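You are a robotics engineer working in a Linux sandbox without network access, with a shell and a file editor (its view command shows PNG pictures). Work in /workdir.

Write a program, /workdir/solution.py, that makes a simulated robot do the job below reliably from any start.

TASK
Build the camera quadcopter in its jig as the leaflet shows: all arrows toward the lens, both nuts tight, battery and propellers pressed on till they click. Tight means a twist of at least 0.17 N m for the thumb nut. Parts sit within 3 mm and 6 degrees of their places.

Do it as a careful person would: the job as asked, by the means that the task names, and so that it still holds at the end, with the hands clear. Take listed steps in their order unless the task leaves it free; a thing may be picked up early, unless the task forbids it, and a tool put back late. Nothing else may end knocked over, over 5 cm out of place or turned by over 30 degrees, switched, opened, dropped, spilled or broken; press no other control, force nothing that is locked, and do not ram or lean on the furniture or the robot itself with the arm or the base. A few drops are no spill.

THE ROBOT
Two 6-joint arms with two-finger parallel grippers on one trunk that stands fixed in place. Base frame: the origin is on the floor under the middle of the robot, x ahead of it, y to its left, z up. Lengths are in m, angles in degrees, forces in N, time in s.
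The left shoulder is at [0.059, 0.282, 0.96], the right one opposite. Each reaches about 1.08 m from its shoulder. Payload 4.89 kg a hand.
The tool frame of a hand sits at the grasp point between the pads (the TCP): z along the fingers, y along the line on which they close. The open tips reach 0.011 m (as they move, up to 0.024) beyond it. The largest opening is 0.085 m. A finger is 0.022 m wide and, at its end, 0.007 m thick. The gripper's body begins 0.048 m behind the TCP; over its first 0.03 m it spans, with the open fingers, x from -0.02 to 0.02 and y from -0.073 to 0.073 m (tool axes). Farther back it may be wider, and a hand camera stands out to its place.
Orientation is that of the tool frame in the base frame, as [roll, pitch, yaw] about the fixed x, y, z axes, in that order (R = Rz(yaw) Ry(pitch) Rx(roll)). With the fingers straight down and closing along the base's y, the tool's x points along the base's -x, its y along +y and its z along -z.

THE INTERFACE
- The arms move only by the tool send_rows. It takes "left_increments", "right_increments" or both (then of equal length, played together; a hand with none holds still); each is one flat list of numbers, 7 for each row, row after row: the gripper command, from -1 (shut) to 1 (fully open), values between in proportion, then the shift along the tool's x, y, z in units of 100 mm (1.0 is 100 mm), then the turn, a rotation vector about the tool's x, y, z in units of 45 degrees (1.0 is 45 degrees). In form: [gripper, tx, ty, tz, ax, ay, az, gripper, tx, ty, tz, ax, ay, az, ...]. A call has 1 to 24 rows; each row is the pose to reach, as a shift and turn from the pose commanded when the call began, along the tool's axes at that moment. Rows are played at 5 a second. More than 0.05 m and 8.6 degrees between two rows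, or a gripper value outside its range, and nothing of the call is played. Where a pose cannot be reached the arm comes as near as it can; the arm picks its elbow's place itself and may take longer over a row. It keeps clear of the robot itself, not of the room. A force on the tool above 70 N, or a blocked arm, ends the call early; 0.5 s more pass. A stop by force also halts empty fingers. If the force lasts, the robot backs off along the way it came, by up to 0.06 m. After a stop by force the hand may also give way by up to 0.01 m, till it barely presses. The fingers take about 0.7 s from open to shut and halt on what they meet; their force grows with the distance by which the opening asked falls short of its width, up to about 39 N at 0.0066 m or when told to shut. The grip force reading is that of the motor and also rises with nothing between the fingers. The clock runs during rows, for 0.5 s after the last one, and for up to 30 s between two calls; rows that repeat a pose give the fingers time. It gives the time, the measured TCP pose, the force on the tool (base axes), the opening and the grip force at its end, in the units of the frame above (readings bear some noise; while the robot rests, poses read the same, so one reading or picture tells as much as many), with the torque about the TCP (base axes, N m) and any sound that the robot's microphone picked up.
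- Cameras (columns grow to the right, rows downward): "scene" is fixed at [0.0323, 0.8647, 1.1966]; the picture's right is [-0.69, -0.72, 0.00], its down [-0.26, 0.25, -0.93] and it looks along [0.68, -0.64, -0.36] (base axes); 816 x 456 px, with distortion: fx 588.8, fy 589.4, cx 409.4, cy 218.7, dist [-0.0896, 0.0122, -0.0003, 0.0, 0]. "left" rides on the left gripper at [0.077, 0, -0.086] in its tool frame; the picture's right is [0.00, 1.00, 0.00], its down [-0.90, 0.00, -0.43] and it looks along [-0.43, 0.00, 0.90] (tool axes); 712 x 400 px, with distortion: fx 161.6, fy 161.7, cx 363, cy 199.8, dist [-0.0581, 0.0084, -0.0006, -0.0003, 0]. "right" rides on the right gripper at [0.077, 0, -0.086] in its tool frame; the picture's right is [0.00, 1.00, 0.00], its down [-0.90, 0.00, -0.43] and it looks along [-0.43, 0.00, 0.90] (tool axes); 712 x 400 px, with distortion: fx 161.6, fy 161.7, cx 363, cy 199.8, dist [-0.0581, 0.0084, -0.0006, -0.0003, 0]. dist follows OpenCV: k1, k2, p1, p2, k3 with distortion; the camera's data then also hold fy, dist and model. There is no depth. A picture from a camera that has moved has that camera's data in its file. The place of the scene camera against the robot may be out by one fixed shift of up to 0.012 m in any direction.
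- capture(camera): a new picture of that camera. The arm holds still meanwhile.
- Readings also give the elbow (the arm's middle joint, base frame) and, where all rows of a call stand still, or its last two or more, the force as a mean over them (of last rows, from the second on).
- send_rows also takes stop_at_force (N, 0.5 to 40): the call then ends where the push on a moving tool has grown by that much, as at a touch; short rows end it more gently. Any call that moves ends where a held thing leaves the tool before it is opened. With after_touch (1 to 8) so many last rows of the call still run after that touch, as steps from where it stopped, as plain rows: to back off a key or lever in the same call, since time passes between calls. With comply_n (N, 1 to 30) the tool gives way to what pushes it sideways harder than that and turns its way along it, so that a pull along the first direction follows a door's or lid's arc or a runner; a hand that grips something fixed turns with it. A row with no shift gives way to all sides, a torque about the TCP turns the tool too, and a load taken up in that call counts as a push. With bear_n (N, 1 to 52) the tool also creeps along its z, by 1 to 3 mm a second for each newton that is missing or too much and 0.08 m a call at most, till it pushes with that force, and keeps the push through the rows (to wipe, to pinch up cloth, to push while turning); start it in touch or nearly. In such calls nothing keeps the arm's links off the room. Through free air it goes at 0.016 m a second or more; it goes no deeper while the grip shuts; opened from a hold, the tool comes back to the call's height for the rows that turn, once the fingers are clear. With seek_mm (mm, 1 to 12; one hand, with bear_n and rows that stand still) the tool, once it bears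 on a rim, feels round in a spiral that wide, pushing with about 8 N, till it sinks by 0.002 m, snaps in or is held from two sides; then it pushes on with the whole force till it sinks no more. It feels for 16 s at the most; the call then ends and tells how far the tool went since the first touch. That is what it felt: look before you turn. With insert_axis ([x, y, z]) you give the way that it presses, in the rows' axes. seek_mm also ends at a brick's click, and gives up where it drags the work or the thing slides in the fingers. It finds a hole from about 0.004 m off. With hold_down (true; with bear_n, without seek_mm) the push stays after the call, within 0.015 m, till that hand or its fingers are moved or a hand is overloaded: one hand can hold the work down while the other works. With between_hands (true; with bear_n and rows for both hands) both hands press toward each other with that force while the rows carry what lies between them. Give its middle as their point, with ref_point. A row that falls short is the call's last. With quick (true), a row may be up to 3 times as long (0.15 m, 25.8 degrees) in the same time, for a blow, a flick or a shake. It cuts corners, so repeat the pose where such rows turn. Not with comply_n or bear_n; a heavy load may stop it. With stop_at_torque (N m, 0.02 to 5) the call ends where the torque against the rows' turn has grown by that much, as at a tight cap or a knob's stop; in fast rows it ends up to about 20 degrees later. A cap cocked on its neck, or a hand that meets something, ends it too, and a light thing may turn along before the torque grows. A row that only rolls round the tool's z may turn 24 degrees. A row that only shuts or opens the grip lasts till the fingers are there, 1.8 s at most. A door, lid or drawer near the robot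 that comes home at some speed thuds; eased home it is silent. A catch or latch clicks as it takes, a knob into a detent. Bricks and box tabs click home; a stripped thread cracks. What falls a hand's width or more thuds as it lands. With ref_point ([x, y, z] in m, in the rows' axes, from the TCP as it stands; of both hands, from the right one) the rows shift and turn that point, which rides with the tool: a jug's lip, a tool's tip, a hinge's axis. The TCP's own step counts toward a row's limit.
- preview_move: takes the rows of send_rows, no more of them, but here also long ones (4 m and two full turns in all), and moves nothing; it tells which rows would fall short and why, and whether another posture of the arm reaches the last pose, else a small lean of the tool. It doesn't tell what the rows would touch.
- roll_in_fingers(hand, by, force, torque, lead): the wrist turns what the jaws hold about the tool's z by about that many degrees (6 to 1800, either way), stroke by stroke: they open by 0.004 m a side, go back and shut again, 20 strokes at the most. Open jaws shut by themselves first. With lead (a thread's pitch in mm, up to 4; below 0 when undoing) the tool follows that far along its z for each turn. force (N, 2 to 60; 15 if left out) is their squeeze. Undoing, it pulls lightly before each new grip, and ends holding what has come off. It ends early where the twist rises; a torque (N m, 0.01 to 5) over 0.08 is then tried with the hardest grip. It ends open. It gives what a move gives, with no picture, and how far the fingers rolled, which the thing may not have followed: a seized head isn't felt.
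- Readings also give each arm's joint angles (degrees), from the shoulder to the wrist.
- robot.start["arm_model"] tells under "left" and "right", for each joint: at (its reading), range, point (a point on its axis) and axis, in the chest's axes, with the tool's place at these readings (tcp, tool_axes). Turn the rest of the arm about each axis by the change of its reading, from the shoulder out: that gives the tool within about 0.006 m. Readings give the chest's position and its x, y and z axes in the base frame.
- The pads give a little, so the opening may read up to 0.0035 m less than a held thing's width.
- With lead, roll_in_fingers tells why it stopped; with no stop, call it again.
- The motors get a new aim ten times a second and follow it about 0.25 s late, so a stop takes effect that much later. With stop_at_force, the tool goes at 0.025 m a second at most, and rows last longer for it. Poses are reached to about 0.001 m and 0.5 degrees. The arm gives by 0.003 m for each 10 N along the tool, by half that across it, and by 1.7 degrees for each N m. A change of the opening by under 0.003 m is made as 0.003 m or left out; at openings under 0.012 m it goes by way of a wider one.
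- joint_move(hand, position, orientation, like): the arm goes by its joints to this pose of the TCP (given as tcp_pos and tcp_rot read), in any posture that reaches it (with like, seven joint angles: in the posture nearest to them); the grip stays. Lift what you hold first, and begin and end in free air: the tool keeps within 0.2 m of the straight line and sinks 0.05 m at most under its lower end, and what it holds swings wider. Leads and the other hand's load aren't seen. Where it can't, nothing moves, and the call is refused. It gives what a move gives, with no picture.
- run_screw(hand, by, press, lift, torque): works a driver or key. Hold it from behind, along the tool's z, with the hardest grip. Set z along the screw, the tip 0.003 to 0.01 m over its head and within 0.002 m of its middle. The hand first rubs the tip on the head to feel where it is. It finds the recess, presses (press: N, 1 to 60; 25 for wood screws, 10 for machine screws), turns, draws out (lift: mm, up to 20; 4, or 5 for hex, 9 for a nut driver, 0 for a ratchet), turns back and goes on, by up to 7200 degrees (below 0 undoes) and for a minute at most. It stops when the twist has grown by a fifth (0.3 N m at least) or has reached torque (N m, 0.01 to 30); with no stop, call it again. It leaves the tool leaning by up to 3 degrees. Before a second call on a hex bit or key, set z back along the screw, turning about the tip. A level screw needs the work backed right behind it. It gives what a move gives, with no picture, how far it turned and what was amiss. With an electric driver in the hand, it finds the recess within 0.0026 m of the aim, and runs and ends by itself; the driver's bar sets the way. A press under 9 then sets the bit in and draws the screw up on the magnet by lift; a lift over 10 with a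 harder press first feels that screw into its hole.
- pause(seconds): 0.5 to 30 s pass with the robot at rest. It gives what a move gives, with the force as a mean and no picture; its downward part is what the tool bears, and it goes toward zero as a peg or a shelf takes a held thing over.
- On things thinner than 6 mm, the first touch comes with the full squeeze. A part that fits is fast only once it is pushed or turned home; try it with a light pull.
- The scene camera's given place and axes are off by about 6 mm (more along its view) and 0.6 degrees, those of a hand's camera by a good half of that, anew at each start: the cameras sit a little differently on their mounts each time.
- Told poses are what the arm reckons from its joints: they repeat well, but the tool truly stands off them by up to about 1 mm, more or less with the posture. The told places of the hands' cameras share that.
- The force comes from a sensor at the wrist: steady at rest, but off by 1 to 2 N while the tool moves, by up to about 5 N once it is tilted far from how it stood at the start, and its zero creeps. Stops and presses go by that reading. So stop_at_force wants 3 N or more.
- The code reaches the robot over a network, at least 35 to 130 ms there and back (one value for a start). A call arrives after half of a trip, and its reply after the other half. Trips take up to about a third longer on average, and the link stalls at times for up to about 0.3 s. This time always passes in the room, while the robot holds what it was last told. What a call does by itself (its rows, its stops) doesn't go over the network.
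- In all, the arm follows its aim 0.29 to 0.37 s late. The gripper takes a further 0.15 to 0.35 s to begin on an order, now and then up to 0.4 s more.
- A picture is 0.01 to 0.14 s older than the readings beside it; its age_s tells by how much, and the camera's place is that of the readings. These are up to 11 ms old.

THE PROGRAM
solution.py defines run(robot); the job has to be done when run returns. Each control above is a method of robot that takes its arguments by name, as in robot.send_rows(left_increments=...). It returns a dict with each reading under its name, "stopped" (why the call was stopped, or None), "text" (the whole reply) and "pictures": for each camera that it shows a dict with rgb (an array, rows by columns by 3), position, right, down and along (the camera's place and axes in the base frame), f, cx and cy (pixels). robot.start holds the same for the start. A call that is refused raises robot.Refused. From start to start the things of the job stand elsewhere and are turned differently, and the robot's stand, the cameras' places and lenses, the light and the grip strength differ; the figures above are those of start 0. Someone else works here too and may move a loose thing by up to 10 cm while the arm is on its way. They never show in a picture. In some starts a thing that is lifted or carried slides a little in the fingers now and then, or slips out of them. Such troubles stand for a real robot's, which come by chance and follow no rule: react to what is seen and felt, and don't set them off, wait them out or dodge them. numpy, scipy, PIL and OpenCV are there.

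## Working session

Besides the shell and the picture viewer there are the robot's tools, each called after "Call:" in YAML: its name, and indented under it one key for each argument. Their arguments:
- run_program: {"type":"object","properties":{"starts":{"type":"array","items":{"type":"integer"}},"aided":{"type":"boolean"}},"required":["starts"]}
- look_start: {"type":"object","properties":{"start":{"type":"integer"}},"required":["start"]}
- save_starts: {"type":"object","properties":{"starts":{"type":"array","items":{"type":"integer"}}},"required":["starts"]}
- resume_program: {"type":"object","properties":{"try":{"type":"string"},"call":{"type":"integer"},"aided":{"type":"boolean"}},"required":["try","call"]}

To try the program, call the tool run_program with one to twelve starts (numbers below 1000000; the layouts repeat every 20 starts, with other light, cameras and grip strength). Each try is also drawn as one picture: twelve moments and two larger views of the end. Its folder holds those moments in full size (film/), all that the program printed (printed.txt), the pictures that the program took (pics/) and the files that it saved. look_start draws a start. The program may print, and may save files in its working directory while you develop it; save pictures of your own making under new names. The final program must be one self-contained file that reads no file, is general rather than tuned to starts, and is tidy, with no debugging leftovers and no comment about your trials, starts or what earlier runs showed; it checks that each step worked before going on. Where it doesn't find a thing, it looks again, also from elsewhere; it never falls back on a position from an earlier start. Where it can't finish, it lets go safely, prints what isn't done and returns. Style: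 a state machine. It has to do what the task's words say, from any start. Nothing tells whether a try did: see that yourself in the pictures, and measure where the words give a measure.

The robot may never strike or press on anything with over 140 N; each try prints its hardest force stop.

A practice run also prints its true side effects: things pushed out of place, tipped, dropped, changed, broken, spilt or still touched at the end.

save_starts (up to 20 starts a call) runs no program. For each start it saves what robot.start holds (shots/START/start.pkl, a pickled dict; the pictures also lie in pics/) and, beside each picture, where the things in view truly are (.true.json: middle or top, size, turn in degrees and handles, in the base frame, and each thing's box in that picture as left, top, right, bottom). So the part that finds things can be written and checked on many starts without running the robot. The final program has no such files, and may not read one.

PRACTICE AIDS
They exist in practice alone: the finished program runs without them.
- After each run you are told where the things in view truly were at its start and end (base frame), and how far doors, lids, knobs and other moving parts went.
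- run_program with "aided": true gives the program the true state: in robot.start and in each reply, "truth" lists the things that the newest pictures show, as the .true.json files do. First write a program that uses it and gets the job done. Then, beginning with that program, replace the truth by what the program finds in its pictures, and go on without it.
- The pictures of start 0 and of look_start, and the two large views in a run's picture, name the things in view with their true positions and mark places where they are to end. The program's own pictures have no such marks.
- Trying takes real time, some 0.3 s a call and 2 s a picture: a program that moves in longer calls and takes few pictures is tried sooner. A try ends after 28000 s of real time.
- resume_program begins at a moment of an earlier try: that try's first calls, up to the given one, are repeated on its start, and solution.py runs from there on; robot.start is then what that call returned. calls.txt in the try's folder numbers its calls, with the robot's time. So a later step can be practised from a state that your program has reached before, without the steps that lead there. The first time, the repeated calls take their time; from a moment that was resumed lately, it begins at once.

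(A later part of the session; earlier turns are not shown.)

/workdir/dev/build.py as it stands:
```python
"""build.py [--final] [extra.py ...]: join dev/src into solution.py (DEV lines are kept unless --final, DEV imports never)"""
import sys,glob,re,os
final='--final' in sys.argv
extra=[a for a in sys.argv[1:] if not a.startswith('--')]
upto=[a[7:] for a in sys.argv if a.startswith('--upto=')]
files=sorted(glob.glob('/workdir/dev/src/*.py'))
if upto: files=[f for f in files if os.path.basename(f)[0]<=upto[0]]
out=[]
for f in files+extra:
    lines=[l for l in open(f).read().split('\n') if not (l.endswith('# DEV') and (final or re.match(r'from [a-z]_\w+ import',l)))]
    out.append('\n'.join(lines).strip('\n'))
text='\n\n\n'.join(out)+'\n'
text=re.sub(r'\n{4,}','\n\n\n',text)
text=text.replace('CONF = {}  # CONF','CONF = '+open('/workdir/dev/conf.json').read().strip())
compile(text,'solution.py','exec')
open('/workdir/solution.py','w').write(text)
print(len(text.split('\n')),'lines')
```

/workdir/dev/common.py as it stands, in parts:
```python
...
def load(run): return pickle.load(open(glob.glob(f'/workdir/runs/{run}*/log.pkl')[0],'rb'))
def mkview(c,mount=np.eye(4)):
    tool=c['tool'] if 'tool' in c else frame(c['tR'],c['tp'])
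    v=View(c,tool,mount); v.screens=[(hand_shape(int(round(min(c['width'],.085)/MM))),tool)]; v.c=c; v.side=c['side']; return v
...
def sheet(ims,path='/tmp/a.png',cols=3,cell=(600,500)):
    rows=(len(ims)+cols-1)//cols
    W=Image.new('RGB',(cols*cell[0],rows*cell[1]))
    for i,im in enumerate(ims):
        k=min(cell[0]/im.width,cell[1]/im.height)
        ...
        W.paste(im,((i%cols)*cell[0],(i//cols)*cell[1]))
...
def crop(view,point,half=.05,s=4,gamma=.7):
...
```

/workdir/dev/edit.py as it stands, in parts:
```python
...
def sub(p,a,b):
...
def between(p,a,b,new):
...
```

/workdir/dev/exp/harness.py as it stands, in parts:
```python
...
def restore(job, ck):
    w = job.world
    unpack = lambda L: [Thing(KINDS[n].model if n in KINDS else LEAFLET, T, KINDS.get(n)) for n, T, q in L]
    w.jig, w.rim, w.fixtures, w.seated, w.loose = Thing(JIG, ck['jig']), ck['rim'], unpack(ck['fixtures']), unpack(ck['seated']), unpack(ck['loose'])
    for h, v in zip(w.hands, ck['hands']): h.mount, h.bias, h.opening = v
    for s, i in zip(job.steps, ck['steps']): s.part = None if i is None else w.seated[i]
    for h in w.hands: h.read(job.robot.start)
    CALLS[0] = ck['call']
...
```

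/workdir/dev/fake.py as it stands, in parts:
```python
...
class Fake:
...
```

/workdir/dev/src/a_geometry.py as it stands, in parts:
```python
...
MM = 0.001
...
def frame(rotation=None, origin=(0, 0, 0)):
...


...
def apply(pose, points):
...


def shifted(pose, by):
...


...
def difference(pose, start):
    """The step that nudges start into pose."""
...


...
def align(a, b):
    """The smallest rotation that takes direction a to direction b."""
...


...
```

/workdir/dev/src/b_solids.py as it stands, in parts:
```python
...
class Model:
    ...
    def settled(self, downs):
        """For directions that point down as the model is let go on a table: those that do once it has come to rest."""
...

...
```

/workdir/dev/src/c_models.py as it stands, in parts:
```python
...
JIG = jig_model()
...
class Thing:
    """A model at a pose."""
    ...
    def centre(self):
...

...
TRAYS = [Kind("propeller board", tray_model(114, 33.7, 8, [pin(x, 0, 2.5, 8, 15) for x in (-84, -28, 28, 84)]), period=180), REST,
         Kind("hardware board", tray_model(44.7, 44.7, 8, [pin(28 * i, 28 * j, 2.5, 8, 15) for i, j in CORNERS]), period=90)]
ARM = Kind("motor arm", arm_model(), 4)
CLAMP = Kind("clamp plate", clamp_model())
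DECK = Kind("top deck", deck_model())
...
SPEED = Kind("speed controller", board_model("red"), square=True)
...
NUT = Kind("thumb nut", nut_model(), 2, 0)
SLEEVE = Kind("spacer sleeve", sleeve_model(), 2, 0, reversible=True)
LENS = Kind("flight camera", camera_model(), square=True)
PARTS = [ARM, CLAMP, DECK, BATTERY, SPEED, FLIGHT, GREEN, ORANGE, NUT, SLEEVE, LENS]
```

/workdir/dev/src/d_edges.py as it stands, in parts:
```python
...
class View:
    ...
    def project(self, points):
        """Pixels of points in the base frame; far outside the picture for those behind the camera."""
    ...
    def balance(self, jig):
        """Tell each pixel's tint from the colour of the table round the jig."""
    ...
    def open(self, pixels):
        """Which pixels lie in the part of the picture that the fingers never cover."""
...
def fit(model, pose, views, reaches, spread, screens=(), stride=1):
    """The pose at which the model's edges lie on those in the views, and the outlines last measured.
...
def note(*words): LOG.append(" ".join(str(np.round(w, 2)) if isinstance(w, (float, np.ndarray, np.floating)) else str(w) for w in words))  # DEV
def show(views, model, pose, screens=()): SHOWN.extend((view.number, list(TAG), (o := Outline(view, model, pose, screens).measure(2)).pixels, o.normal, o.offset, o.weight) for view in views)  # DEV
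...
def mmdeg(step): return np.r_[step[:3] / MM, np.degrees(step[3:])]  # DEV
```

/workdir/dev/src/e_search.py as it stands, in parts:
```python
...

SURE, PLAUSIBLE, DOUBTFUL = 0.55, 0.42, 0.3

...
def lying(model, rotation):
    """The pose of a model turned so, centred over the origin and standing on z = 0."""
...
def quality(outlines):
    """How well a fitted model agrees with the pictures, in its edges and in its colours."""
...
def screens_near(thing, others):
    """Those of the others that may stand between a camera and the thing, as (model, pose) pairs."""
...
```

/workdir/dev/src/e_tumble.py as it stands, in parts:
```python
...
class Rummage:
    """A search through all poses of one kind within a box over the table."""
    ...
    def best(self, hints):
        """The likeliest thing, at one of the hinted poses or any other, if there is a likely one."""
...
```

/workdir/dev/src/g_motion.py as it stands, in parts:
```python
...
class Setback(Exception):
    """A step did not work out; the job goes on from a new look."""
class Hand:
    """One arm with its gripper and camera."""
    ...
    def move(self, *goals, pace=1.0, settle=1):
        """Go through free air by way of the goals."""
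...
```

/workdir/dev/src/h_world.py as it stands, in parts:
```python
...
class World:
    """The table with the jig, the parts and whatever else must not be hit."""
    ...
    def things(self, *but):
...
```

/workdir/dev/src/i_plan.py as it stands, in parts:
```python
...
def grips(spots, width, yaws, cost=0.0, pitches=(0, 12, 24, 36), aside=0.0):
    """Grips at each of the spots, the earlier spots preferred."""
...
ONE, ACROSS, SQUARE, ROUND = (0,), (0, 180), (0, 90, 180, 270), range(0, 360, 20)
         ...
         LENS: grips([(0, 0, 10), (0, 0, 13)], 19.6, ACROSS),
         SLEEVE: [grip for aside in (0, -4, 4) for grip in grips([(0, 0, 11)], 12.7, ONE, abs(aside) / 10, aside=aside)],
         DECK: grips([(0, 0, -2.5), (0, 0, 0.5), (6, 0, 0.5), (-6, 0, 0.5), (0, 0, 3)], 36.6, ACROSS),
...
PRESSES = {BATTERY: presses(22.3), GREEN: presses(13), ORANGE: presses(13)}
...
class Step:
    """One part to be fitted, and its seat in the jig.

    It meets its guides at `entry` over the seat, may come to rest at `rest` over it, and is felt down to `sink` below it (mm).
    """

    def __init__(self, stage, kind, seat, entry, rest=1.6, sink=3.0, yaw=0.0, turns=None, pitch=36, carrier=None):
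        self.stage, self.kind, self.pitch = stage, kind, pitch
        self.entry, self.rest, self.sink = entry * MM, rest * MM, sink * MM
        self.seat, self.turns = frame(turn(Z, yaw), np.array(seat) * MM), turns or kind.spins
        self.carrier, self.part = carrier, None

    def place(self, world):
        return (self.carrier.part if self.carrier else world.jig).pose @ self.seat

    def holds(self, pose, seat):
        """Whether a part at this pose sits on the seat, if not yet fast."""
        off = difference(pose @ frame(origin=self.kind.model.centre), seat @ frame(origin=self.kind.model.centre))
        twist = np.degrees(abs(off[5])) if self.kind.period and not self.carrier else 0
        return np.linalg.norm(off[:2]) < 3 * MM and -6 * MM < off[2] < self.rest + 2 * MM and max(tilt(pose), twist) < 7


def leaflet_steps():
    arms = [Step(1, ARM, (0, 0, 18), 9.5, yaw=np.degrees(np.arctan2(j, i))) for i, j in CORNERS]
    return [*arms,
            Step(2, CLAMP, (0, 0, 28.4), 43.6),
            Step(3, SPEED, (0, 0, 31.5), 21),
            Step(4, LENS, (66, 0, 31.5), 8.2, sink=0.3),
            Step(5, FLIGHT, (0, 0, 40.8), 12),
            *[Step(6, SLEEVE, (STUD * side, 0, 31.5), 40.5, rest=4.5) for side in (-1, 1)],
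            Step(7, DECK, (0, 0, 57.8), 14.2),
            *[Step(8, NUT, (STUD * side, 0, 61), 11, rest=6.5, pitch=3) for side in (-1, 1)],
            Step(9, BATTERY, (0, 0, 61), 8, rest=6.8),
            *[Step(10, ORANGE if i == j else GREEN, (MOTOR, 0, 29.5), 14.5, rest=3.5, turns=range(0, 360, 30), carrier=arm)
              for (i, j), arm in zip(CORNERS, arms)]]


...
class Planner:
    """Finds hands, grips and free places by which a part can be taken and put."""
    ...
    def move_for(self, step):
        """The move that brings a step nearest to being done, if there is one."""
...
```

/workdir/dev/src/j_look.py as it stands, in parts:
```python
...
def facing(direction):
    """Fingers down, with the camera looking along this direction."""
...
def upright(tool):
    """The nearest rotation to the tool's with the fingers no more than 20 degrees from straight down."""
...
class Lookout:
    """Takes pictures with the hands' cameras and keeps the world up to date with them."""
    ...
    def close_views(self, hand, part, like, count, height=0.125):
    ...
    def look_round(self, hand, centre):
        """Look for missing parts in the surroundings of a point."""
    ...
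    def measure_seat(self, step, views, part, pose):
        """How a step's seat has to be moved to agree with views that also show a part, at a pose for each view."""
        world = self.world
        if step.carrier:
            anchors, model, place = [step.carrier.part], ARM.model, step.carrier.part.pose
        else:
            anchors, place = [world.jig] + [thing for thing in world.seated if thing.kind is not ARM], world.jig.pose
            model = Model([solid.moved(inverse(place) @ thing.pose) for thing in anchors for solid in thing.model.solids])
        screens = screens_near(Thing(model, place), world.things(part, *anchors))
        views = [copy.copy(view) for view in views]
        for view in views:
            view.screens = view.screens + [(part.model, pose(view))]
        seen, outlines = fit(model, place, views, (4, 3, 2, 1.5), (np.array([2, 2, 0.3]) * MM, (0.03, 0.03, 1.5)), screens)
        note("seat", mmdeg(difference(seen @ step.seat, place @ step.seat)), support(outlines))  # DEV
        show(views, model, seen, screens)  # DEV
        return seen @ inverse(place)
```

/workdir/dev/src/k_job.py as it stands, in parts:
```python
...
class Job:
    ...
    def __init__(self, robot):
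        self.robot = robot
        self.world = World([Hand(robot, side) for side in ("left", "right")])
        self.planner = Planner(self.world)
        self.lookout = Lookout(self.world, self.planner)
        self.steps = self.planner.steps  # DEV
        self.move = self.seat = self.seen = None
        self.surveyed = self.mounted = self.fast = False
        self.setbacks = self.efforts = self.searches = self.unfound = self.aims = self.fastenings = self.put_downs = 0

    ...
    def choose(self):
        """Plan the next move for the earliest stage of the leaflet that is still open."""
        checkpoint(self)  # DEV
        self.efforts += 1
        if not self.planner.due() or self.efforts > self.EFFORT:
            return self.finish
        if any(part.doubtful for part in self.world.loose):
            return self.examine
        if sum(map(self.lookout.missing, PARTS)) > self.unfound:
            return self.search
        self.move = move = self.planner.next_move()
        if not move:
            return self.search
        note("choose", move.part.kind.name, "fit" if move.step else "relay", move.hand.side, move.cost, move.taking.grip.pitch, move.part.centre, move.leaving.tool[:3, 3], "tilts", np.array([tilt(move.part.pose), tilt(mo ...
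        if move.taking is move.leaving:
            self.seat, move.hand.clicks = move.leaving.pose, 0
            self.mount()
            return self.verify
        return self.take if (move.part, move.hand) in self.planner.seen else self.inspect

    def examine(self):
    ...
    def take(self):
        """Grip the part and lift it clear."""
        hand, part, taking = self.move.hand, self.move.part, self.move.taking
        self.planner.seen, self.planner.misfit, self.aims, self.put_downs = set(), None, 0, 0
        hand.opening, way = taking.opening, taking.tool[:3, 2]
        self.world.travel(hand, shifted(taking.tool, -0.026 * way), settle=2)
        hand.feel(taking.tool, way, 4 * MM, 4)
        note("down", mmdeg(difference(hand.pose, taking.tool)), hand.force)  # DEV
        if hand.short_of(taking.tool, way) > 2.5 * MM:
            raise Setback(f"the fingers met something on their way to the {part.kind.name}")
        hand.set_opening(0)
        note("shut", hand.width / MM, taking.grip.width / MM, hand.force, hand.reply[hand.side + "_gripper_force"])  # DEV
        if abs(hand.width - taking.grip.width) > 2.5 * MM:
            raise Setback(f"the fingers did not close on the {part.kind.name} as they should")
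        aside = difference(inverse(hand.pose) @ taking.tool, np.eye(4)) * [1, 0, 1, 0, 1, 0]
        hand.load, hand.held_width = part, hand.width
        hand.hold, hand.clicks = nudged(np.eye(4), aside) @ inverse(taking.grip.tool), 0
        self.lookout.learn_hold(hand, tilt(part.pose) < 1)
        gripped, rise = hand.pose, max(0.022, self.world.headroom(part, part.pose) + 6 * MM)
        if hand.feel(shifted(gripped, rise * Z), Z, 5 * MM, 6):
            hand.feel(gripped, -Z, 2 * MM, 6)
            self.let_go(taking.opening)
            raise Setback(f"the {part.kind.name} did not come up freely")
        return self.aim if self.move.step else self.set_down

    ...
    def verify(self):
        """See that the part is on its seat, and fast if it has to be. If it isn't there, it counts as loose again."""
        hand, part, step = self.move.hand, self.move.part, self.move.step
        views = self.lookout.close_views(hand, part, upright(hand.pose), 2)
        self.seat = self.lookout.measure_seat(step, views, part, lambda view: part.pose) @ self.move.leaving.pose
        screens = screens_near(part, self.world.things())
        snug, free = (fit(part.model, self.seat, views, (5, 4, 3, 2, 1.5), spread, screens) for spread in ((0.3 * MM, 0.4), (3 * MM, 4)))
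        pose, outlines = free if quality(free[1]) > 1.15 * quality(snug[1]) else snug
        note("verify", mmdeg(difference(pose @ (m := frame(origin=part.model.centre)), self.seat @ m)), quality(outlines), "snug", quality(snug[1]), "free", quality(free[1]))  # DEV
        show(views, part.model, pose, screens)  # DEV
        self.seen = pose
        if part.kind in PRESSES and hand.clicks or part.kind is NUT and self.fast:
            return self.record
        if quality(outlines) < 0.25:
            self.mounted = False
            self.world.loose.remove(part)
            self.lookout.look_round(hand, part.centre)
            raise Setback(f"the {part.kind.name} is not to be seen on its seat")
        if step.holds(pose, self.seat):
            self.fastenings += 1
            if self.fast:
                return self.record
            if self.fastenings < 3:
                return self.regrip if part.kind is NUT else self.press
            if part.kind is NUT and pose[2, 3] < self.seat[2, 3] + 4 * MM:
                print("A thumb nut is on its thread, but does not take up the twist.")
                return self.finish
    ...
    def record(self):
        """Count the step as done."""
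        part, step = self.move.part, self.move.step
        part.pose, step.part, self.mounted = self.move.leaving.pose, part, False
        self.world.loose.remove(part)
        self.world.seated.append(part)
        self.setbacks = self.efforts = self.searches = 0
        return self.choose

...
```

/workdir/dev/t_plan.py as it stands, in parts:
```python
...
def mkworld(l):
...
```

```bash
cd /workdir; cat > /tmp/v.py <<'E'
import sys; sys.path[:0]=['/workdir/dev']
from common import *
d='/workdir/runs/021_start146/'; R=pickle.load(open(d+'log.pkl','rb')); ck=pickle.load(open(d+'ck373.pkl','rb')); J=ck['jig']
ims=[]
for n,c in enumerate(R):
    if c['tag'][1] in('spacer sleeve','top deck','flight camera') and c['tag'][0] in('aim','verify') and len(ims)<20:
        v=mkview(c,c['mount']); p=v.project(apply(J,np.array([0.058,0,0.045]))); k=v.focal[0]*0.035/np.linalg.norm(v.eye-apply(J,np.array([0.058,0,0.045])))
        im=Image.fromarray(np.asarray(c['rgb'])).crop((p[0]-k,p[1]-k,p[0]+k,p[1]+k)).resize((360,360),Image.BICUBIC); ImageDraw.Draw(im).text((2,2),f'{n} {c["tag"]}',fill='yellow'); ims.append(im)
sheet(ims,cols=5,cell=(360,360))
E
python /tmp/v.py
```

```text
(no output)
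```

View /tmp/a.png

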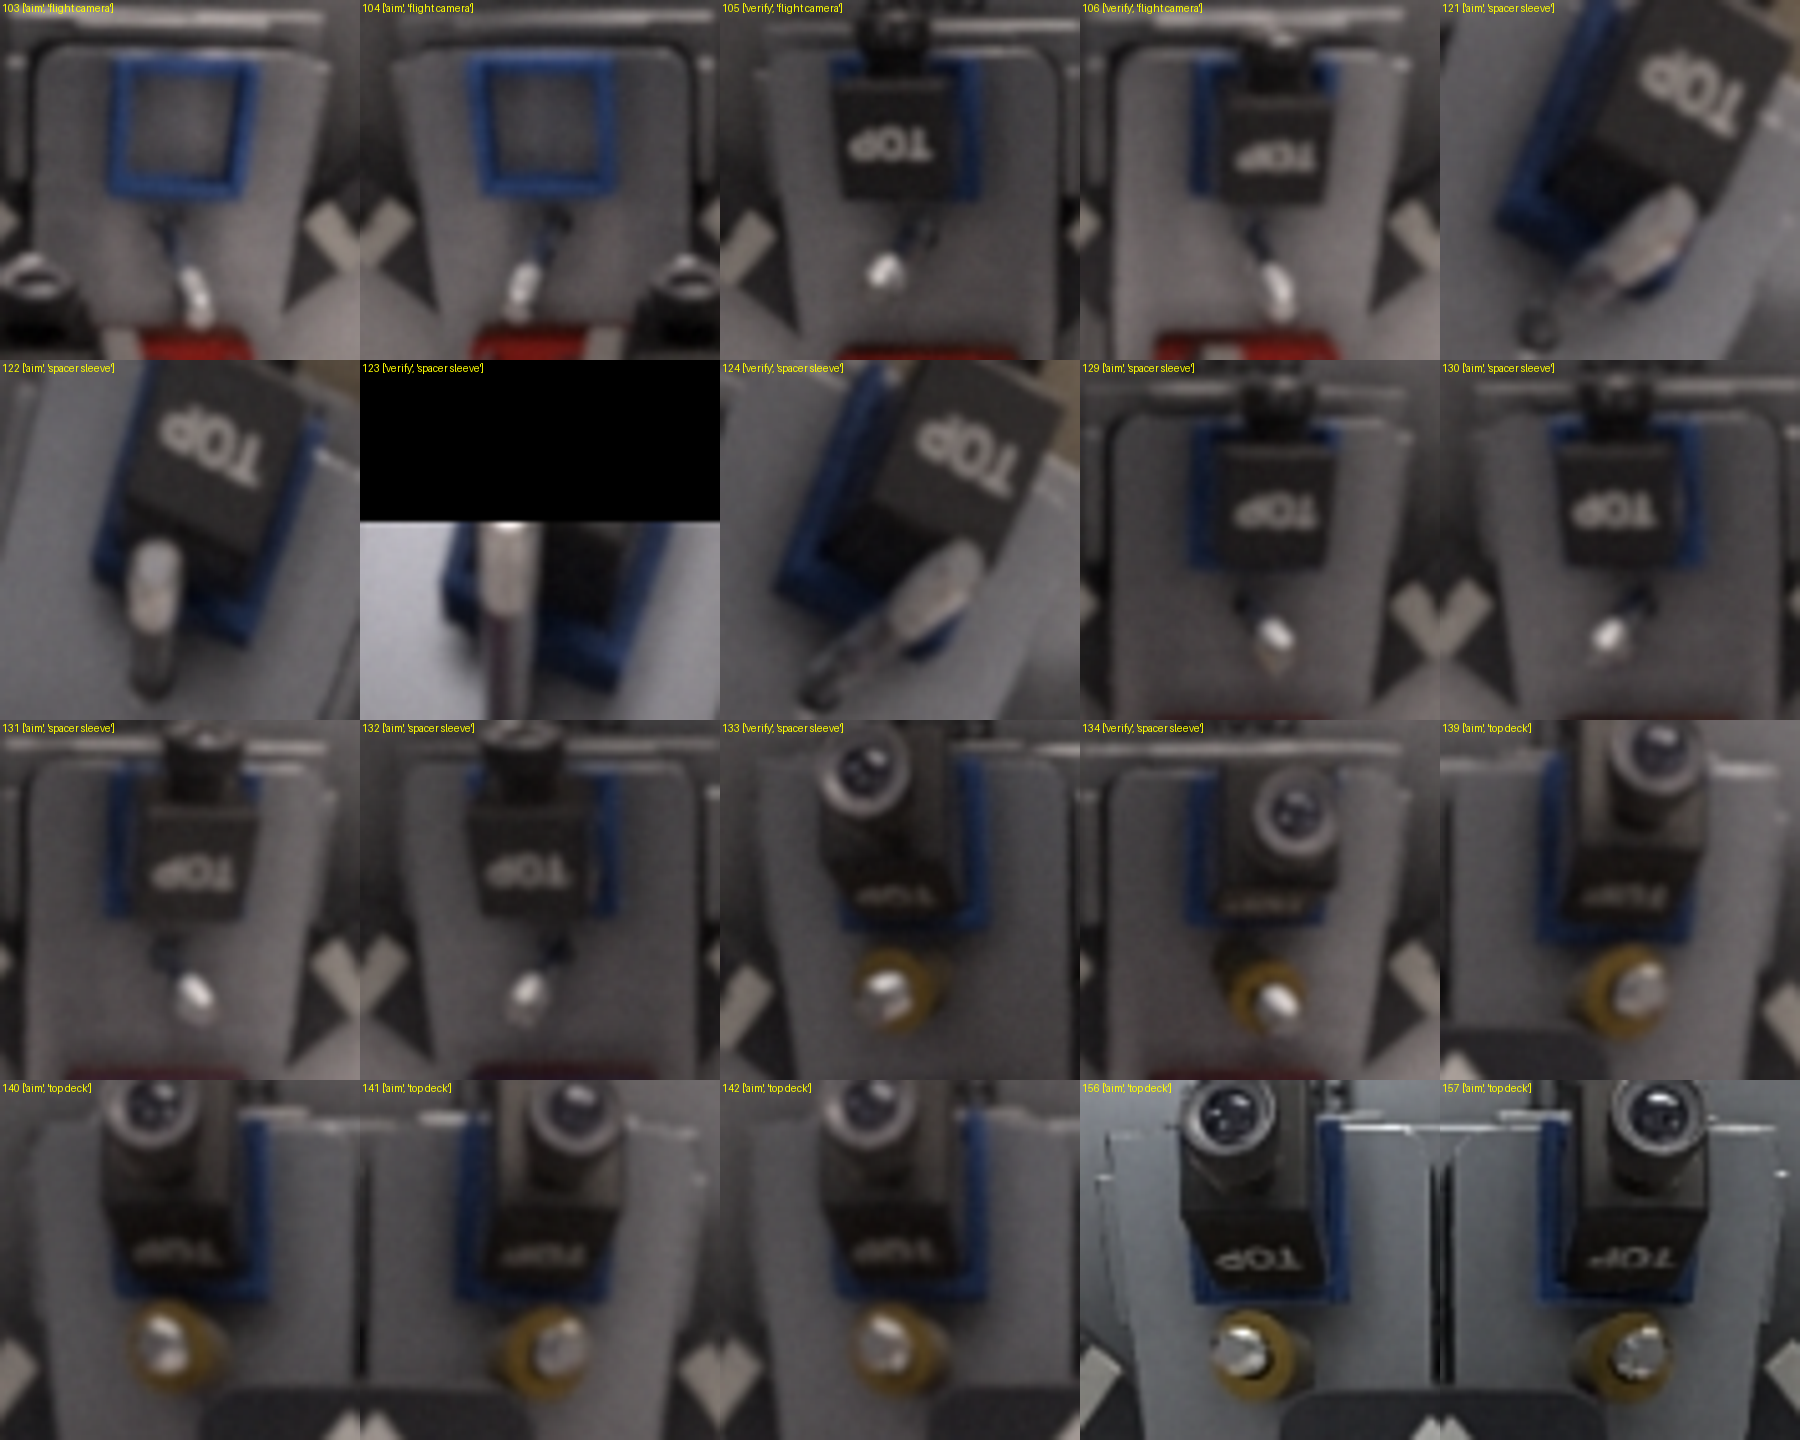

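```bash
cd /workdir; cat dev/t_plan.py; cat dev/common.py | head -60; cat dev/fake.py; cat dev/edit.py
```

```text
"""offline planner test on the detected layouts"""
import sys; sys.path[:0]=['/workdir/dev']
from common import *
from i_plan import *
from fake import Fake
K={k.name:k for k in TRAYS+PARTS}
def mkworld(l):
    r=Fake(l,[]); w=World([Hand(r,s) for s in('left','right')])
    F=pickle.load(open(f'/workdir/dev/found/{l}.pkl','rb'))
    w.jig=Thing(JIG,F[0][1]); w.fixtures=[Thing(LEAFLET,F[1][1])]+[Thing(K[n].model,T,K[n]) for n,T,q in F[2:5]]
    w.loose=[Thing(K[n].model,T,K[n]) for n,T,q in F[5:]]
    w.rim=ConvexHull(np.array([apply(w.jig.pose,(x,y,0))[:2] for x in(-.3,.24) for y in(-.58,.58)])).equations
    return w
if __name__=='__main__':
  for l in map(int,sys.argv[1:]):
    w=mkworld(l); P=Planner(w); txt=''; t=time.time(); worst=0
    for st in P.steps:
        for k in range(8):
            t1=time.time(); m=P.move_for(st); worst=max(worst,time.time()-t1)
            if not m:
                txt+=f' {st.kind.name[:3]}:NONE'; p=next((p for p in w.loose if p.kind is st.kind),None) or Thing(st.kind.model,np.eye(4),st.kind)
                if p in w.loose: w.loose.remove(p)
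                p.pose=w.jig.pose@st.seat if not st.carrier else st.carrier.part.pose@st.seat; st.part=p; w.seated.append(p); break
            pitch=f'p{m.taking.grip.pitch}' if m.taking.grip.pitch else ''
            t0=tilt(m.part.pose); m.part.pose=m.leaving.pose
            if not m.step:
                R=m.leaving.pose[:3,:3]; R=align(R@m.part.model.settled(-R[2]),-Z)@R
                m.part.pose=shifted(lying(m.part.model,R),np.r_[m.part.centre[:2],w.table])
                if t0>25 or tilt(m.leaving.pose)>1: pitch=f'T{t0:.0f}>{tilt(m.leaving.pose):.0f}>{tilt(R):.0f}'
            if m.step:
                if pitch or m.cost>6: txt+=f' {st.kind.name[:3]}:{m.cost-2:.0f}{pitch}'
                w.loose.remove(m.part); w.seated.append(m.part); st.part=m.part; break
            txt+=f' [{m.part.kind.name[:3]}{pitch}]'
    print(l,f'{time.time()-t:.0f}s/{worst:.0f}',txt,flush=True)
import sys,pickle,glob,json,time; sys.path[:0]=['/workdir/dev','/workdir/dev/src']
from d_edges import *
from PIL import Image, ImageDraw
np.set_printoptions(precision=3,suppress=True,linewidth=200)
def load(run): return pickle.load(open(glob.glob(f'/workdir/runs/{run}*/log.pkl')[0],'rb'))
def mkview(c,mount=np.eye(4)):
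    tool=c['tool'] if 'tool' in c else frame(c['tR'],c['tp'])
    v=View(c,tool,mount); v.screens=[(hand_shape(int(round(min(c['width'],.085)/MM))),tool)]; v.c=c; v.side=c['side']; return v
def gam(a,g=.7): return Image.fromarray((255*(np.clip(a,0,255)/255)**g).astype('u1'))
def sheet(ims,path='/tmp/a.png',cols=3,cell=(600,500)):
    rows=(len(ims)+cols-1)//cols
    W=Image.new('RGB',(cols*cell[0],rows*cell[1]))
    for i,im in enumerate(ims):
        k=min(cell[0]/im.width,cell[1]/im.height)
        if k<1: im=im.resize((int(im.width*k),int(im.height*k)),Image.LANCZOS)
        W.paste(im,((i%cols)*cell[0],(i//cols)*cell[1]))
    W.save(path)
def overlay(view,outs,s=5,box=None,pad=12,gamma=0.7):
    px=np.vstack([o.pixels for o in outs])
    if box is None:
        if not len(px): return Image.new('RGB',(10,10))
        lo=np.maximum(px.min(0)-pad,0).astype(int);hi=np.minimum(px.max(0)+pad,view.size).astype(int)
    else: lo,hi=np.array(box[:2]),np.array(box[2:])
    im=gam(view.rgb[lo[1]:hi[1],lo[0]:hi[0]],gamma).resize(tuple(((hi-lo)*s).astype(int)),Image.BICUBIC)
    d=ImageDraw.Draw(im)
    for o in outs:
        for p,n,f,w in zip(o.pixels,o.normal,o.offset,o.weight):
            a=(p-lo+.5)*s;b=(p+n*f-lo+.5)*s
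            if w>0.1: d.line([*a,*b],fill='red')
            d.rectangle([a[0]-.5,a[1]-.5,a[0]+.5,a[1]+.5],fill='cyan' if w>0.1 else 'magenta')
    return im
def crop(view,point,half=.05,s=4,gamma=.7):
    p=view.project(np.array(point)[None])[0]; r=max(8,int(half*161.6/np.linalg.norm(point-view.eye)))
    im=gam(view.rgb,gamma).crop((int(p[0]-r),int(p[1]-r),int(p[0]+r),int(p[1]+r)))
    return im.resize((int(2*r*s),)*2,Image.BICUBIC)
def euler(T): return np.r_[T[:3,3]*1000,Rotation.from_matrix(T[:3,:3]).as_euler('xyz',degrees=True)].round(2)
def survey(run,tags=('calib','survey')):
    d=glob.glob(f'/workdir/runs/{run}*/')[0]; info=pickle.load(open(d+'info.pkl','rb'))
    V=[mkview(c,info[c['side']][1]) for c in load(run) if c['tag'][0] in tags]
    return V,info['left'][0]
def truth(layout):
    out=[]
    for f in glob.glob(f'/workdir/shots/{layout%20}/pics/*.true.json'):
        for t in json.load(open(f))['things']:
            if not any(t['name']==u['name'] and t['centre']==u['centre'] for u in out): out.append(t)
    return out
def orth(v,T,xr,yr,z,s):
    xs=np.arange(xr[0],xr[1],1/s); ys=np.arange(yr[1],yr[0],-1/s)
    P=apply(T,np.stack([*np.meshgrid(xs,ys),np.full((len(ys),len(xs)),z)],-1)*MM)
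    return cv2.remap(v.rgb,v.project(P).astype('f4'),None,cv2.INTER_CUBIC),P
def ticks(im,xr,yr,s,step):
    d=ImageDraw.Draw(im)
    for x in range(int(np.ceil(xr[0]/step))*step,int(xr[1]),step):
        d.text(((x-xr[0])*s+2,0),str(x),fill='yellow')
        for y in range(int(np.ceil(yr[0]/step))*step,int(yr[1]),step):
            u,v=(x-xr[0])*s,(yr[1]-y)*s
            d.line([u-2,v,u+2,v],fill='cyan');d.line([u,v-2,u,v+2],fill='cyan')
    for y in range(int(np.ceil(yr[0]/step))*step,int(yr[1]),step): d.text((0,(yr[1]-y)*s-10),str(y),fill='yellow')
    return im
def mosaic(V,T,xr,yr,z,s):
"""a kinematic stand-in for the robot, to catch plain errors"""
import pickle,numpy as np
from scipy.spatial.transform import Rotation as Rot
class Fake:
    class Refused(Exception): pass
    def __init__(s,layout,pics):
        s.start=pickle.load(open(f'/workdir/shots/{layout}/start.pkl','rb')); s.o=dict(s.start); s.pics=pics; s.t=0; s.n=0
    def send_rows(s,quick=False,**kw):
        s.n+=1
        for side in('left','right'):
            if side+'_increments' in kw:
                r=np.array(kw[side+'_increments']).reshape(-1,7); assert len(r)<=24
                P=np.vstack([[0,0,0],r[:,1:4]*.1]); Q=Rot.from_rotvec(np.vstack([[0,0,0],r[:,4:]*45]),degrees=True)
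                k=3 if quick else 1
                assert np.linalg.norm(np.diff(P,axis=0),axis=1).max()<=.05*k and np.degrees((Q[:-1].inv()*Q[1:]).magnitude()).max()<=8.6*k
                R=Rot.from_euler('xyz',s.o[side+'_tcp_rot'],degrees=True)
                s.o[side+'_tcp_pos']=list(s.o[side+'_tcp_pos']+R.apply(P[-1])); s.o[side+'_tcp_rot']=list((R*Q[-1]).as_euler('xyz',degrees=True)); s.t+=len(r)*.2+.5
        return dict(s.o)
    def capture(s,camera): return {'pictures':{camera:[p for p in s.pics if p['side']==camera][0]}}
def _p(p): return p if p.startswith('/') else '/workdir/dev/src/'+p
def sub(p,a,b):
    p=_p(p); s=open(p).read(); assert s.count(a)>=1,(p,a); open(p,'w').write(s.replace(a,b))
def between(p,a,b,new):
    p=_p(p); s=open(p).read(); i=s.index(a); j=s.index(b,i+1) if b else len(s); open(p,'w').write(s[:i]+new+s[j:])
```

```bash
cd /workdir; cat > dev/t_room.py <<'E'
"""room that the planner leaves at the seats / at the takings, on the detected layouts"""
import sys; sys.path[:0]=['/workdir/dev']
from t_plan import *
import collections
S=collections.defaultdict(list); T=collections.defaultdict(list)
for l in map(int,sys.argv[1:]):
    w=mkworld(l); P=Planner(w)
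    for n,st in enumerate(P.steps):
        for k in range(8):
            m=P.move_for(st)
            if not m: print(l,'NONE',st.kind.name); break
            def room(a):
                bodies=a.hand.bodies(a.tool,a.grip.width)[:1]+a.hand.bodies(a.tool,a.opening)
                r=[(w.room(bodies,t.skin,6*MM)/MM,t.kind.name[:8] if t.kind else 'jig') for t in w.things(m.part) if np.linalg.norm(t.centre-a.tool[:3,3])<.3]
                return min(r+[(6,'-')])
            r=room(m.taking); T[m.part.kind.name].append(f'{r[0]:.1f}' if r[0]<3 else '')
            if m.step:
                r=room(m.leaving); S[n,st.kind.name].append(f'{r[0]:.1f}{r[1][:3]}/{(m.leaving.opening-m.leaving.grip.width)/2/MM:.0f}')
            m.part.pose=m.leaving.pose
            if not m.step:
                R=m.leaving.pose[:3,:3]; R=align(R@m.part.model.settled(-R[2]),-Z)@R
                m.part.pose=shifted(lying(m.part.model,R),np.r_[m.part.centre[:2],w.table])
            else: w.loose.remove(m.part); w.seated.append(m.part); st.part=m.part; break
        if not m: break
for k,v in S.items(): print(k,dict(collections.Counter(v)))
for k,v in T.items(): print('take',k,len(v),sorted(x for x in v if x))
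E
timeout 580 python dev/t_room.py 0 1 2 3 4 5 6 7 8 9 10 11 12 13 14 15 16 17 18 19
```

```text
(0, 'motor arm') {'2.7jig/3': 20}
(1, 'motor arm') {'3.4jig/3': 19, '6.0jig/3': 1}
(2, 'motor arm') {'3.4jig/3': 20}
(3, 'motor arm') {'6.0-/3': 3, '2.7jig/3': 13, '1.8gre/3': 1, '1.3jig/3': 3}
(4, 'clamp plate') {'1.6mot/3': 16, '6.0-/3': 1, '4.0mot/3': 1, '0.7mot/3': 1, '4.6mot/3': 1}
(5, 'speed controller') {'1.3cla/3': 3, '1.6cla/3': 14, '1.4jig/3': 3}
(6, 'flight camera') {'1.9cla/3': 20}
(7, 'flight controller') {'1.4spe/3': 2, '1.5spe/3': 17, '3.1spe/3': 1}
(8, 'spacer sleeve') {'3.5jig/3': 1, '3.7jig/3': 17, '2.9fli/3': 1, '3.0fli/3': 1}
(9, 'spacer sleeve') {'1.0fli/3': 17, '3.5jig/3': 1, '1.1fli/3': 2}
(10, 'top deck') {'5.9cla/3': 1, '2.9cla/3': 18, '4.5fli/3': 1}
(11, 'thumb nut') {'4.7top/3': 18, '4.5top/3': 2}
(12, 'thumb nut') {'4.7top/3': 20}
(13, 'battery') {'2.0top/3': 19, '1.8top/3': 1}
(14, 'orange propeller') {'2.0mot/3': 19, '4.0mot/3': 1}
(15, 'green propeller') {'2.0mot/3': 17, '4.0mot/3': 2, '3.0mot/3': 1}
(16, 'orange propeller') {'2.0mot/3': 17, '4.5mot/3': 1, '2.8bat/3': 1, '4.0mot/3': 1}
(17, 'green propeller') {'2.0mot/3': 18, '4.0mot/3': 1, '4.2mot/3': 1}
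take green propeller 47 ['0.5', '1.2', '1.4', '1.5', '1.8', '2.1', '2.1', '2.2', '2.3', '2.5', '2.9']
take clamp plate 23 ['0.5', '0.8', '1.2', '2.1', '2.8', '2.9']
take motor arm 80 ['0.6', '1.0', '2.2', '2.3']
take speed controller 20 []
take flight camera 20 []
take spacer sleeve 46 ['1.7', '2.2']
take flight controller 21 ['2.7']
take top deck 20 ['1.8', '2.9']
take thumb nut 47 ['2.8']
take battery 21 []
take orange propeller 47 ['0.7', '1.2', '2.0', '2.4', '2.4', '2.5', '2.7', '2.8']
```

```bash
cd /workdir; cat > /tmp/v.py <<'E'
import sys; sys.path[:0]=['/workdir/dev']
from common import *
from j_look import *
from fake import Fake
K={k.name:k for k in TRAYS+PARTS}
for d in sorted(glob.glob('/workdir/runs/021*/')+glob.glob('/workdir/runs/019*/')):
    R=pickle.load(open(d+'log.pkl','rb'))
    cks=[pickle.load(open(f,'rb')) for f in sorted(glob.glob(d+'ck*.pkl'),key=lambda f:int(f.split('ck')[-1][:-4]))]
    ck=next((c for c in cks if len(c['seated'])==10),None)
    if not ck: continue
    w=World([Hand(Fake(0,[]),x) for x in('left','right')]); P=Planner(w); L=Lookout(w,P); w.jig=Thing(JIG,ck['jig'])
    w.seated=[Thing(K[n].model,T,K[n]) for n,T,q in ck['seated']]; part=next(t for t in w.seated if t.kind is LENS); w.seated.remove(part)
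    st=next(s for s in P.steps if s.kind is LENS)
    C=[c for c in R if c['tag']==['verify','spacer sleeve']][-2:]; del R
    views=[mkview(c,c['mount']).balance(ck['jig']) for c in C]
    for v in views: v.number=0
    seat=L.measure_seat(st,views,part,lambda v:part.pose)@part.pose
    screens=screens_near(part,w.things())
    snug,free=(fit(part.model,seat,views,(5,4,3,2,1.5),s,screens) for s in((0.3*MM,0.4),(3*MM,4)))
    m=frame(origin=part.model.centre)
    r=Rummage(LENS,views,w.things(),np.r_[part.centre[:2],w.table],1.5*part.model.radius+0.03,ck['rim']).best([seat])
    print(d[-13:-1],'snug %.2f free %.2f'%(quality(snug[1]),quality(free[1])),mmdeg(difference(free[0]@m,seat@m)).round(1),'rummage',r and (mmdeg(difference(r.pose@m,seat@m)).round(0),round(r.quality,2)),flush=True)
E
timeout 580 python /tmp/v.py; grep -h -A12 "choose flight camera fit" runs/0{19,20,21}*/log.txt | grep -c .; for d in runs/0{15,16,19,20,21}*; do awk '/^choose/{p=$2" "$3} /^verify/&&p=="flight camera"{print $(NF-4),$(NF-2),$NF}' $d/log.txt 2>/dev/null; done | sort | tr '\n' ';'
```

```text
019_start121 snug 0.54 free 0.53 [ 0.4  0.2  0.6 -0.6 -0.4  0.4] rummage (array([ 0.,  0.,  1., -1.,  0.,  0.]), 0.51)
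019_start122 snug 0.51 free 0.52 [ 0.7  0.1  0.3  1.  -1.3 -0.4] rummage (array([ 1.,  0.,  2.,  3., -3., -0.]), 0.51)
019_start123 snug 0.54 free 0.53 [-0.1 -0.3  0.1 -0.2 -0.7  0.6] rummage (array([ 0.,  0.,  1.,  4., -2.,  1.]), 0.53)
019_start124 snug 0.49 free 0.51 [-0.4 -0.2  0.7 -0.6  0.5  0. ] rummage (array([-1., -0.,  1., -1.,  1., -0.]), 0.5)
019_start128 snug 0.55 free 0.55 [ 0.3 -0.   1.3 -0.1 -1.3 -0.2] rummage (array([ 0., -0.,  2., -1., -2., -0.]), 0.54)
019_start130 snug 0.54 free 0.55 [ 0.5  0.2  0.9  0.  -1.   0. ] rummage (array([ 1., -0.,  2., -2., -1., -0.]), 0.52)
019_start132 snug 0.50 free 0.53 [-0.7  0.6  0.7  0.8 -1.5  0.1] rummage (array([-0.,  1.,  2.,  7., -2.,  1.]), 0.53)
021_start145 snug 0.52 free 0.54 [ 0.3 -0.1  0.9 -0.5  1.6  0.2] rummage (array([ 1., -0.,  1., -1., -0.,  0.]), 0.52)
021_start146 snug 0.17 free 0.20 [-0.5 -0.2  1.6 -0.8 -0.6  5.2] rummage (array([   5.,    1.,    3.,    4., -169.,  -10.]), 0.33)
021_start147 snug 0.54 free 0.54 [ 0.   0.2  0.1  0.2  0.7 -0. ] rummage (array([0., 1., 1., 4., 0., 1.]), 0.52)
021_start149 snug 0.51 free 0.51 [ 0.4 -0.5  0.3  0.5 -2.  -0.3] rummage (array([ 1., -0.,  1.,  2., -3., -0.]), 0.5)
021_start153 snug 0.51 free 0.51 [ 0.2  0.2  0.3  0.5  0.4 -0.3] rummage (array([0., 0., 0., 2., 0., 0.]), 0.49)
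021_start154 snug 0.53 free 0.54 [ 0.6 -0.1  0.2  0.5 -1.5 -1.5] rummage (array([ 1., -0.,  1.,  1., -2., -1.]), 0.52)
021_start158 snug 0.52 free 0.52 [-0.1  0.4 -0.5  0.4  0.8 -0.4] rummage (array([-0.,  0.,  0.,  0.,  1., -1.]), 0.51)
021_start160 snug 0.48 free 0.50 [-0.1  0.2  1.1 -1.2  0.6  0.1] rummage (array([-0.,  0.,  1., -2.,  1., -0.]), 0.51)
367
-4.15 -5.61 0.5;0.04 -0.1 0.58;0.29 -2.13 0.58;0.51 0.51 0.57;0.52 0.52 0.51;0.52 0.52 0.53;0.52 0.52 0.57;0.53 0.53 0.52;0.53 0.53 0.53;0.53 0.53 0.54;0.53 0.53 0.55;0.53 0.53 0.55;0.53 0.53 0.56;0.53 0.53 0.58;0.54 0.21 0.54;0.54 0.54 0.54;0.54 0.54 0.57;0.55 0.55 0.56;0.56 0.56 0.56;0.56 0.56 0.56;0.56 0.56 0.56;0.56 0.56 0.57;0.57 0.57 0.57;0.58 0.58 0.58;0.59 0.59 0.59;0.59 0.59 0.6;0.59 0.59 0.6;1.02 -0.14 0.56;
```

```bash
cd /workdir; grep -n -B9 -A3 "SETBACK" runs/020_start136/log.txt runs/021_start149/log.txt | cut -d- -f2- | cut -c1-260; for d in runs/0{19,20,21}*; do awk '/^choose/{p=$2" "$3} /^verify/{print p, $(NF-4)}' $d/log.txt 2>/dev/null; done | sort -k1,2 -k3n | awk '{k=$1" "$2; n[k]++; if(n[k]<=4) s[k]=s[k]" "$3} END{for(k in s) print k,n[k],s[k]}'
```

```text
439-remeasure battery 2 [0.55] [ 0.18  0.12  0.   -0.   -0.    0.07] 0.0
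440-grounded -0.0
441-== choose t=1264 call=457 cpu=86
442-choose battery fit right 0.39 0 [ 0.65 -0.38  0.75] [ 0.73 -0.    0.83] tilts [0. 0. 0. 0.]
443-== take t=1264 call=457 cpu=86
444-down [ 0.17  0.38 -0.17  0.4  -0.21  0.06] [0.5 0.2 0.7]
445-shut 30.0 29.6 [0.4 0.6 1.1] 36.0
446-hold [-0.03 -0.07 -0.01 -0.    0.   -0.08] sight [ 0.63 -0.07 -0.83 -0.    0.61 -0.1 ] 0.55
447-   > 462 send_rows {'stop_at_force': 6} stopped in row 5 (right hand): the held thing left the tool; the commanded pose is now the measured one
runs/020_start136/log.txt:448:SETBACK the battery slipped out of the fingers
449-== recover t=1273 call=462 cpu=86
450-   > 463 pause {'seconds': 1} 
451-== choose t=1289 call=473 cpu=86
-
460-remeasure battery 2 [0.59] [ 0.26 -0.05 -0.   -0.   -0.   -0.05] 0.0
461-grounded -0.0
462-== choose t=1313 call=487 cpu=91
463-choose battery fit right 0.39 0 [ 0.65 -0.38  0.75] [ 0.73 -0.    0.83] tilts [0. 0. 0. 0.]
464-== take t=1313 call=487 cpu=91
465-down [ 0.79 -0.19  0.03  0.11  0.2  -0.21] [ 0.  -0.1  0.4]
466-shut 30.0 29.6 [ 0.2 -0.5 -0.2] 35.4
467-hold [-0.06 -0.1  -0.03 -0.   -0.01 -0.07] sight [ 0.18 -0.09 -0.44 -0.01 -0.04 -0.06] 0.57
468-   > 492 send_rows {'stop_at_force': 6} stopped in row 5 (right hand): the held thing left the tool; the commanded pose is now the measured one
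runs/020_start136/log.txt:469:SETBACK the battery slipped out of the fingers
470-== recover t=1322 call=492 cpu=91
471-   > 493 pause {'seconds': 1} 
472-== choose t=1338 call=503 cpu=91
-
435-remeasure battery 2 [0.51] [-0.35  0.11  0.   -0.   -0.    0.38] 0.0
436-grounded 0.0
437-== choose t=1072 call=479 cpu=57
438-choose battery fit right 0.37 0 [ 0.45 -0.41  0.75] [ 0.63 -0.05  0.83] tilts [0. 0. 0. 0.]
439-== take t=1072 call=479 cpu=57
440-down [-0.    0.54  0.1   0.26 -0.3  -0.02] [-0.3 -0.6 -0.4]
441-shut 30.0 29.6 [ 0.3 -1.2  0.4] 37.7
442-hold [-0.1   0.06 -0.04  0.    0.01  0.12] sight [ 0.41  0.2  -0.75  0.    0.55  0.23] 0.53
443-   > 484 send_rows {'stop_at_force': 6} stopped in row 5 (right hand): F
runs/021_start149/log.txt:444:SETBACK the battery slipped out of the fingers
445-== recover t=1079 call=484 cpu=57
446-   > 485 pause {'seconds': 1} 
447-rummage battery [(2.78, 0.47, 1400, 0), (2.78, 0.47, 1399, 0), (2.77, 0.47, 1398, 0), (2.77, 0.47, 1399, 0)]
green propeller 36  0.57 0.6 0.6 0.6
flight camera 19  0.52 0.52 0.53 0.53
spacer sleeve 38  0.42 0.44 0.44 0.46
motor arm 78  0.33 0.33 0.34 0.34
battery fit 18  0.49 0.51 0.52 0.52
top deck 18  0.5 0.52 0.52 0.52
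flight controller 19  0.6 0.62 0.64 0.64
orange propeller 36  0.67 0.7 0.71 0.71
thumb nut 36  0.54 0.58 0.6 0.6
clamp plate 19  0.51 0.56 0.57 0.57
speed controller 19  0.67 0.73 0.76 0.77
```

```bash
cd /workdir; cat > /tmp/e.py <<'E'
import sys; sys.path[:0]=['/workdir/dev']
from edit import *
sub('i_plan.py','''         SLEEVE: [grip for aside in (0, -4, 4) for grip in grips([(0, 0, 11)], 12.7, ONE, abs(aside) / 10, aside=aside)],''',
'''         SLEEVE: [grip for aside, cost in ((-4, 0), (4, 0), (0, 3)) for grip in grips([(0, 0, 11)], 12.7, ONE, cost, aside=aside)],''')
sub('i_plan.py','''    It meets its guides at `entry` over the seat, may come to rest at `rest` over it, and is felt down to `sink` below it (mm).
''','''    It meets its guides at `entry` over the seat, may come to rest at `rest` over it, and is felt down to `sink` below it (mm).
    It rides on the part of the step `carrier`, if not on the jig; the parts of the steps that it `covers` lie open till then.
''')
sub('i_plan.py','pitch=36, carrier=None):','pitch=36, carrier=None, covers=()):')
sub('i_plan.py','self.carrier, self.part = carrier, None','self.carrier, self.covers, self.part = carrier, covers, None')
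sub('i_plan.py','''    return [*arms,
            Step(2, CLAMP, (0, 0, 28.4), 43.6),
            Step(3, SPEED, (0, 0, 31.5), 21),
            Step(4, LENS, (66, 0, 31.5), 8.2, sink=0.3),
''','''    camera = Step(4, LENS, (66, 0, 31.5), 8.2, sink=0.3)
    return [*arms,
            Step(2, CLAMP, (0, 0, 28.4), 43.6, covers=arms),
            Step(3, SPEED, (0, 0, 31.5), 21),
            camera,
''')
sub('i_plan.py','Step(7, DECK, (0, 0, 57.8), 14.2),','Step(7, DECK, (0, 0, 57.8), 14.2, covers=[camera]),')
sub('j_look.py','if thing.kind is not ARM], world.jig.pose','if thing.kind is not ARM and thing is not part], world.jig.pose')
open('/workdir/dev/src/j_look.py','a').write('''
    def measure_fit(self, step, views, part, nominal):
        """Where the views show a step's seat and the part that should lie on it, and how well they show the part."""
        seat = self.measure_seat(step, views, part, lambda view: part.pose) @ nominal
        screens = screens_near(part, self.world.things())
        snug, free = (fit(part.model, seat, views, (5, 4, 3, 2, 1.5), spread, screens) for spread in ((0.3 * MM, 0.4), (3 * MM, 4)))
        pose, outlines = free if quality(free[1]) > 1.15 * quality(snug[1]) else snug
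        note("verify", mmdeg(difference(pose @ (m := frame(origin=part.model.centre)), seat @ m)), quality(outlines), "snug", quality(snug[1]), "free", quality(free[1]))  # DEV
        show(views, part.model, pose, screens)  # DEV
        return seat, pose, quality(outlines)
''')
between('k_job.py','        views = self.lookout.close_views(hand, part, upright(hand.pose), 2)','        if step.holds(pose, self.seat):','''        views = self.lookout.close_views(hand, part, upright(hand.pose), 2)
        if not views:
            raise Setback(f"the {hand.side} camera can't get near the {part.kind.name}")
        self.seat, pose, part.quality = self.lookout.measure_fit(step, views, part, self.move.leaving.pose)
        self.seen = pose
        if part.kind in PRESSES and hand.clicks or part.kind is NUT and self.fast:
            return self.record
        if part.quality < FAINT:
            self.mounted = False
            self.world.loose.remove(part)
            self.lookout.look_round(hand, part.centre)
            raise Setback(f"the {part.kind.name} is not to be seen on its seat")
''')
sub('e_search.py','SURE, PLAUSIBLE, DOUBTFUL = 0.55, 0.42, 0.3','SURE, PLAUSIBLE, DOUBTFUL, FAINT = 0.55, 0.42, 0.3, 0.25')
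sub('k_job.py','''        return self.take if (move.part, move.hand) in self.planner.seen else self.inspect
''','''        if move.step and move.step.covers and not self.audited:
            return self.audit
        return self.take if (move.part, move.hand) in self.planner.seen else self.inspect

    def audit(self):
        """Before a plate goes over them, see that the parts which lie open on their seats have not been knocked off."""
        hand = self.move.hand
        for step in self.move.step.covers:
            part = step.part
            views = self.lookout.close_views(hand, part, facing(part.centre - hand.base), 2)
            if len(views) < 2:
                continue
            seat, pose, match = self.lookout.measure_fit(step, views, part, part.pose)
            if match < max(FAINT, 0.55 * part.quality) or not step.holds(pose, seat):
                step.part, part.doubtful = None, True
                self.world.seated.remove(part)
                self.world.loose.append(part)
                raise Setback(f"the {part.kind.name} is no longer on its seat")
        self.audited = True
        return self.choose
''')
sub('k_job.py','self.surveyed = self.mounted = self.fast = False','self.surveyed = self.audited = self.mounted = self.fast = False')
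sub('k_job.py','self.setbacks = self.efforts = self.searches = self.unfound =','self.progress = self.setbacks = self.efforts = self.searches = self.unfound =')
sub('k_job.py','''        self.planner.seen, self.planner.misfit, self.aims, self.put_downs = set(), None, 0, 0
''','''        self.planner.seen, self.planner.misfit, self.audited, self.aims, self.put_downs = set(), None, False, 0, 0
''')
sub('k_job.py','''        self.setbacks = self.efforts = self.searches = 0
        return self.choose''','''        if len(self.world.seated) > self.progress:
            self.progress, self.setbacks, self.efforts, self.searches = len(self.world.seated), 0, 0, 0
        return self.choose''')
sub('/workdir/dev/exp/harness.py',"    for h, v in zip(w.hands, ck['hands'])","    for t, (n, T, q) in zip(w.seated, ck['seated']): t.quality = min(q, 0.55)\n    for h, v in zip(w.hands, ck['hands'])")
E
python /tmp/e.py; echo '{"stop":11,"resume":"/workdir/runs/021_start146/ck414.pkl"}' > dev/conf.json; python dev/build.py dev/exp/harness.py; ls runs/021_start146/ck41*; grep -n "^41[345]" runs/021_start146/calls.txt | cut -c1-200; timeout 300 python dev/t_room.py 0 1 2 3 4 5 6 7 8 9 | grep -i sleeve
```

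```text
2561 lines
runs/021_start146/ck414.pkl
413:413 654.9 s send_rows
414:414 655.0 s capture
415:415 657.7 s send_rows
(8, 'spacer sleeve') {'3.5jig/3': 1, '3.7jig/3': 6, '3.2fli/3': 2, '2.9fli/3': 1}
(9, 'spacer sleeve') {'2.9cla/3': 9, '2.8fli/3': 1}
take spacer sleeve 23 ['2.1']
```

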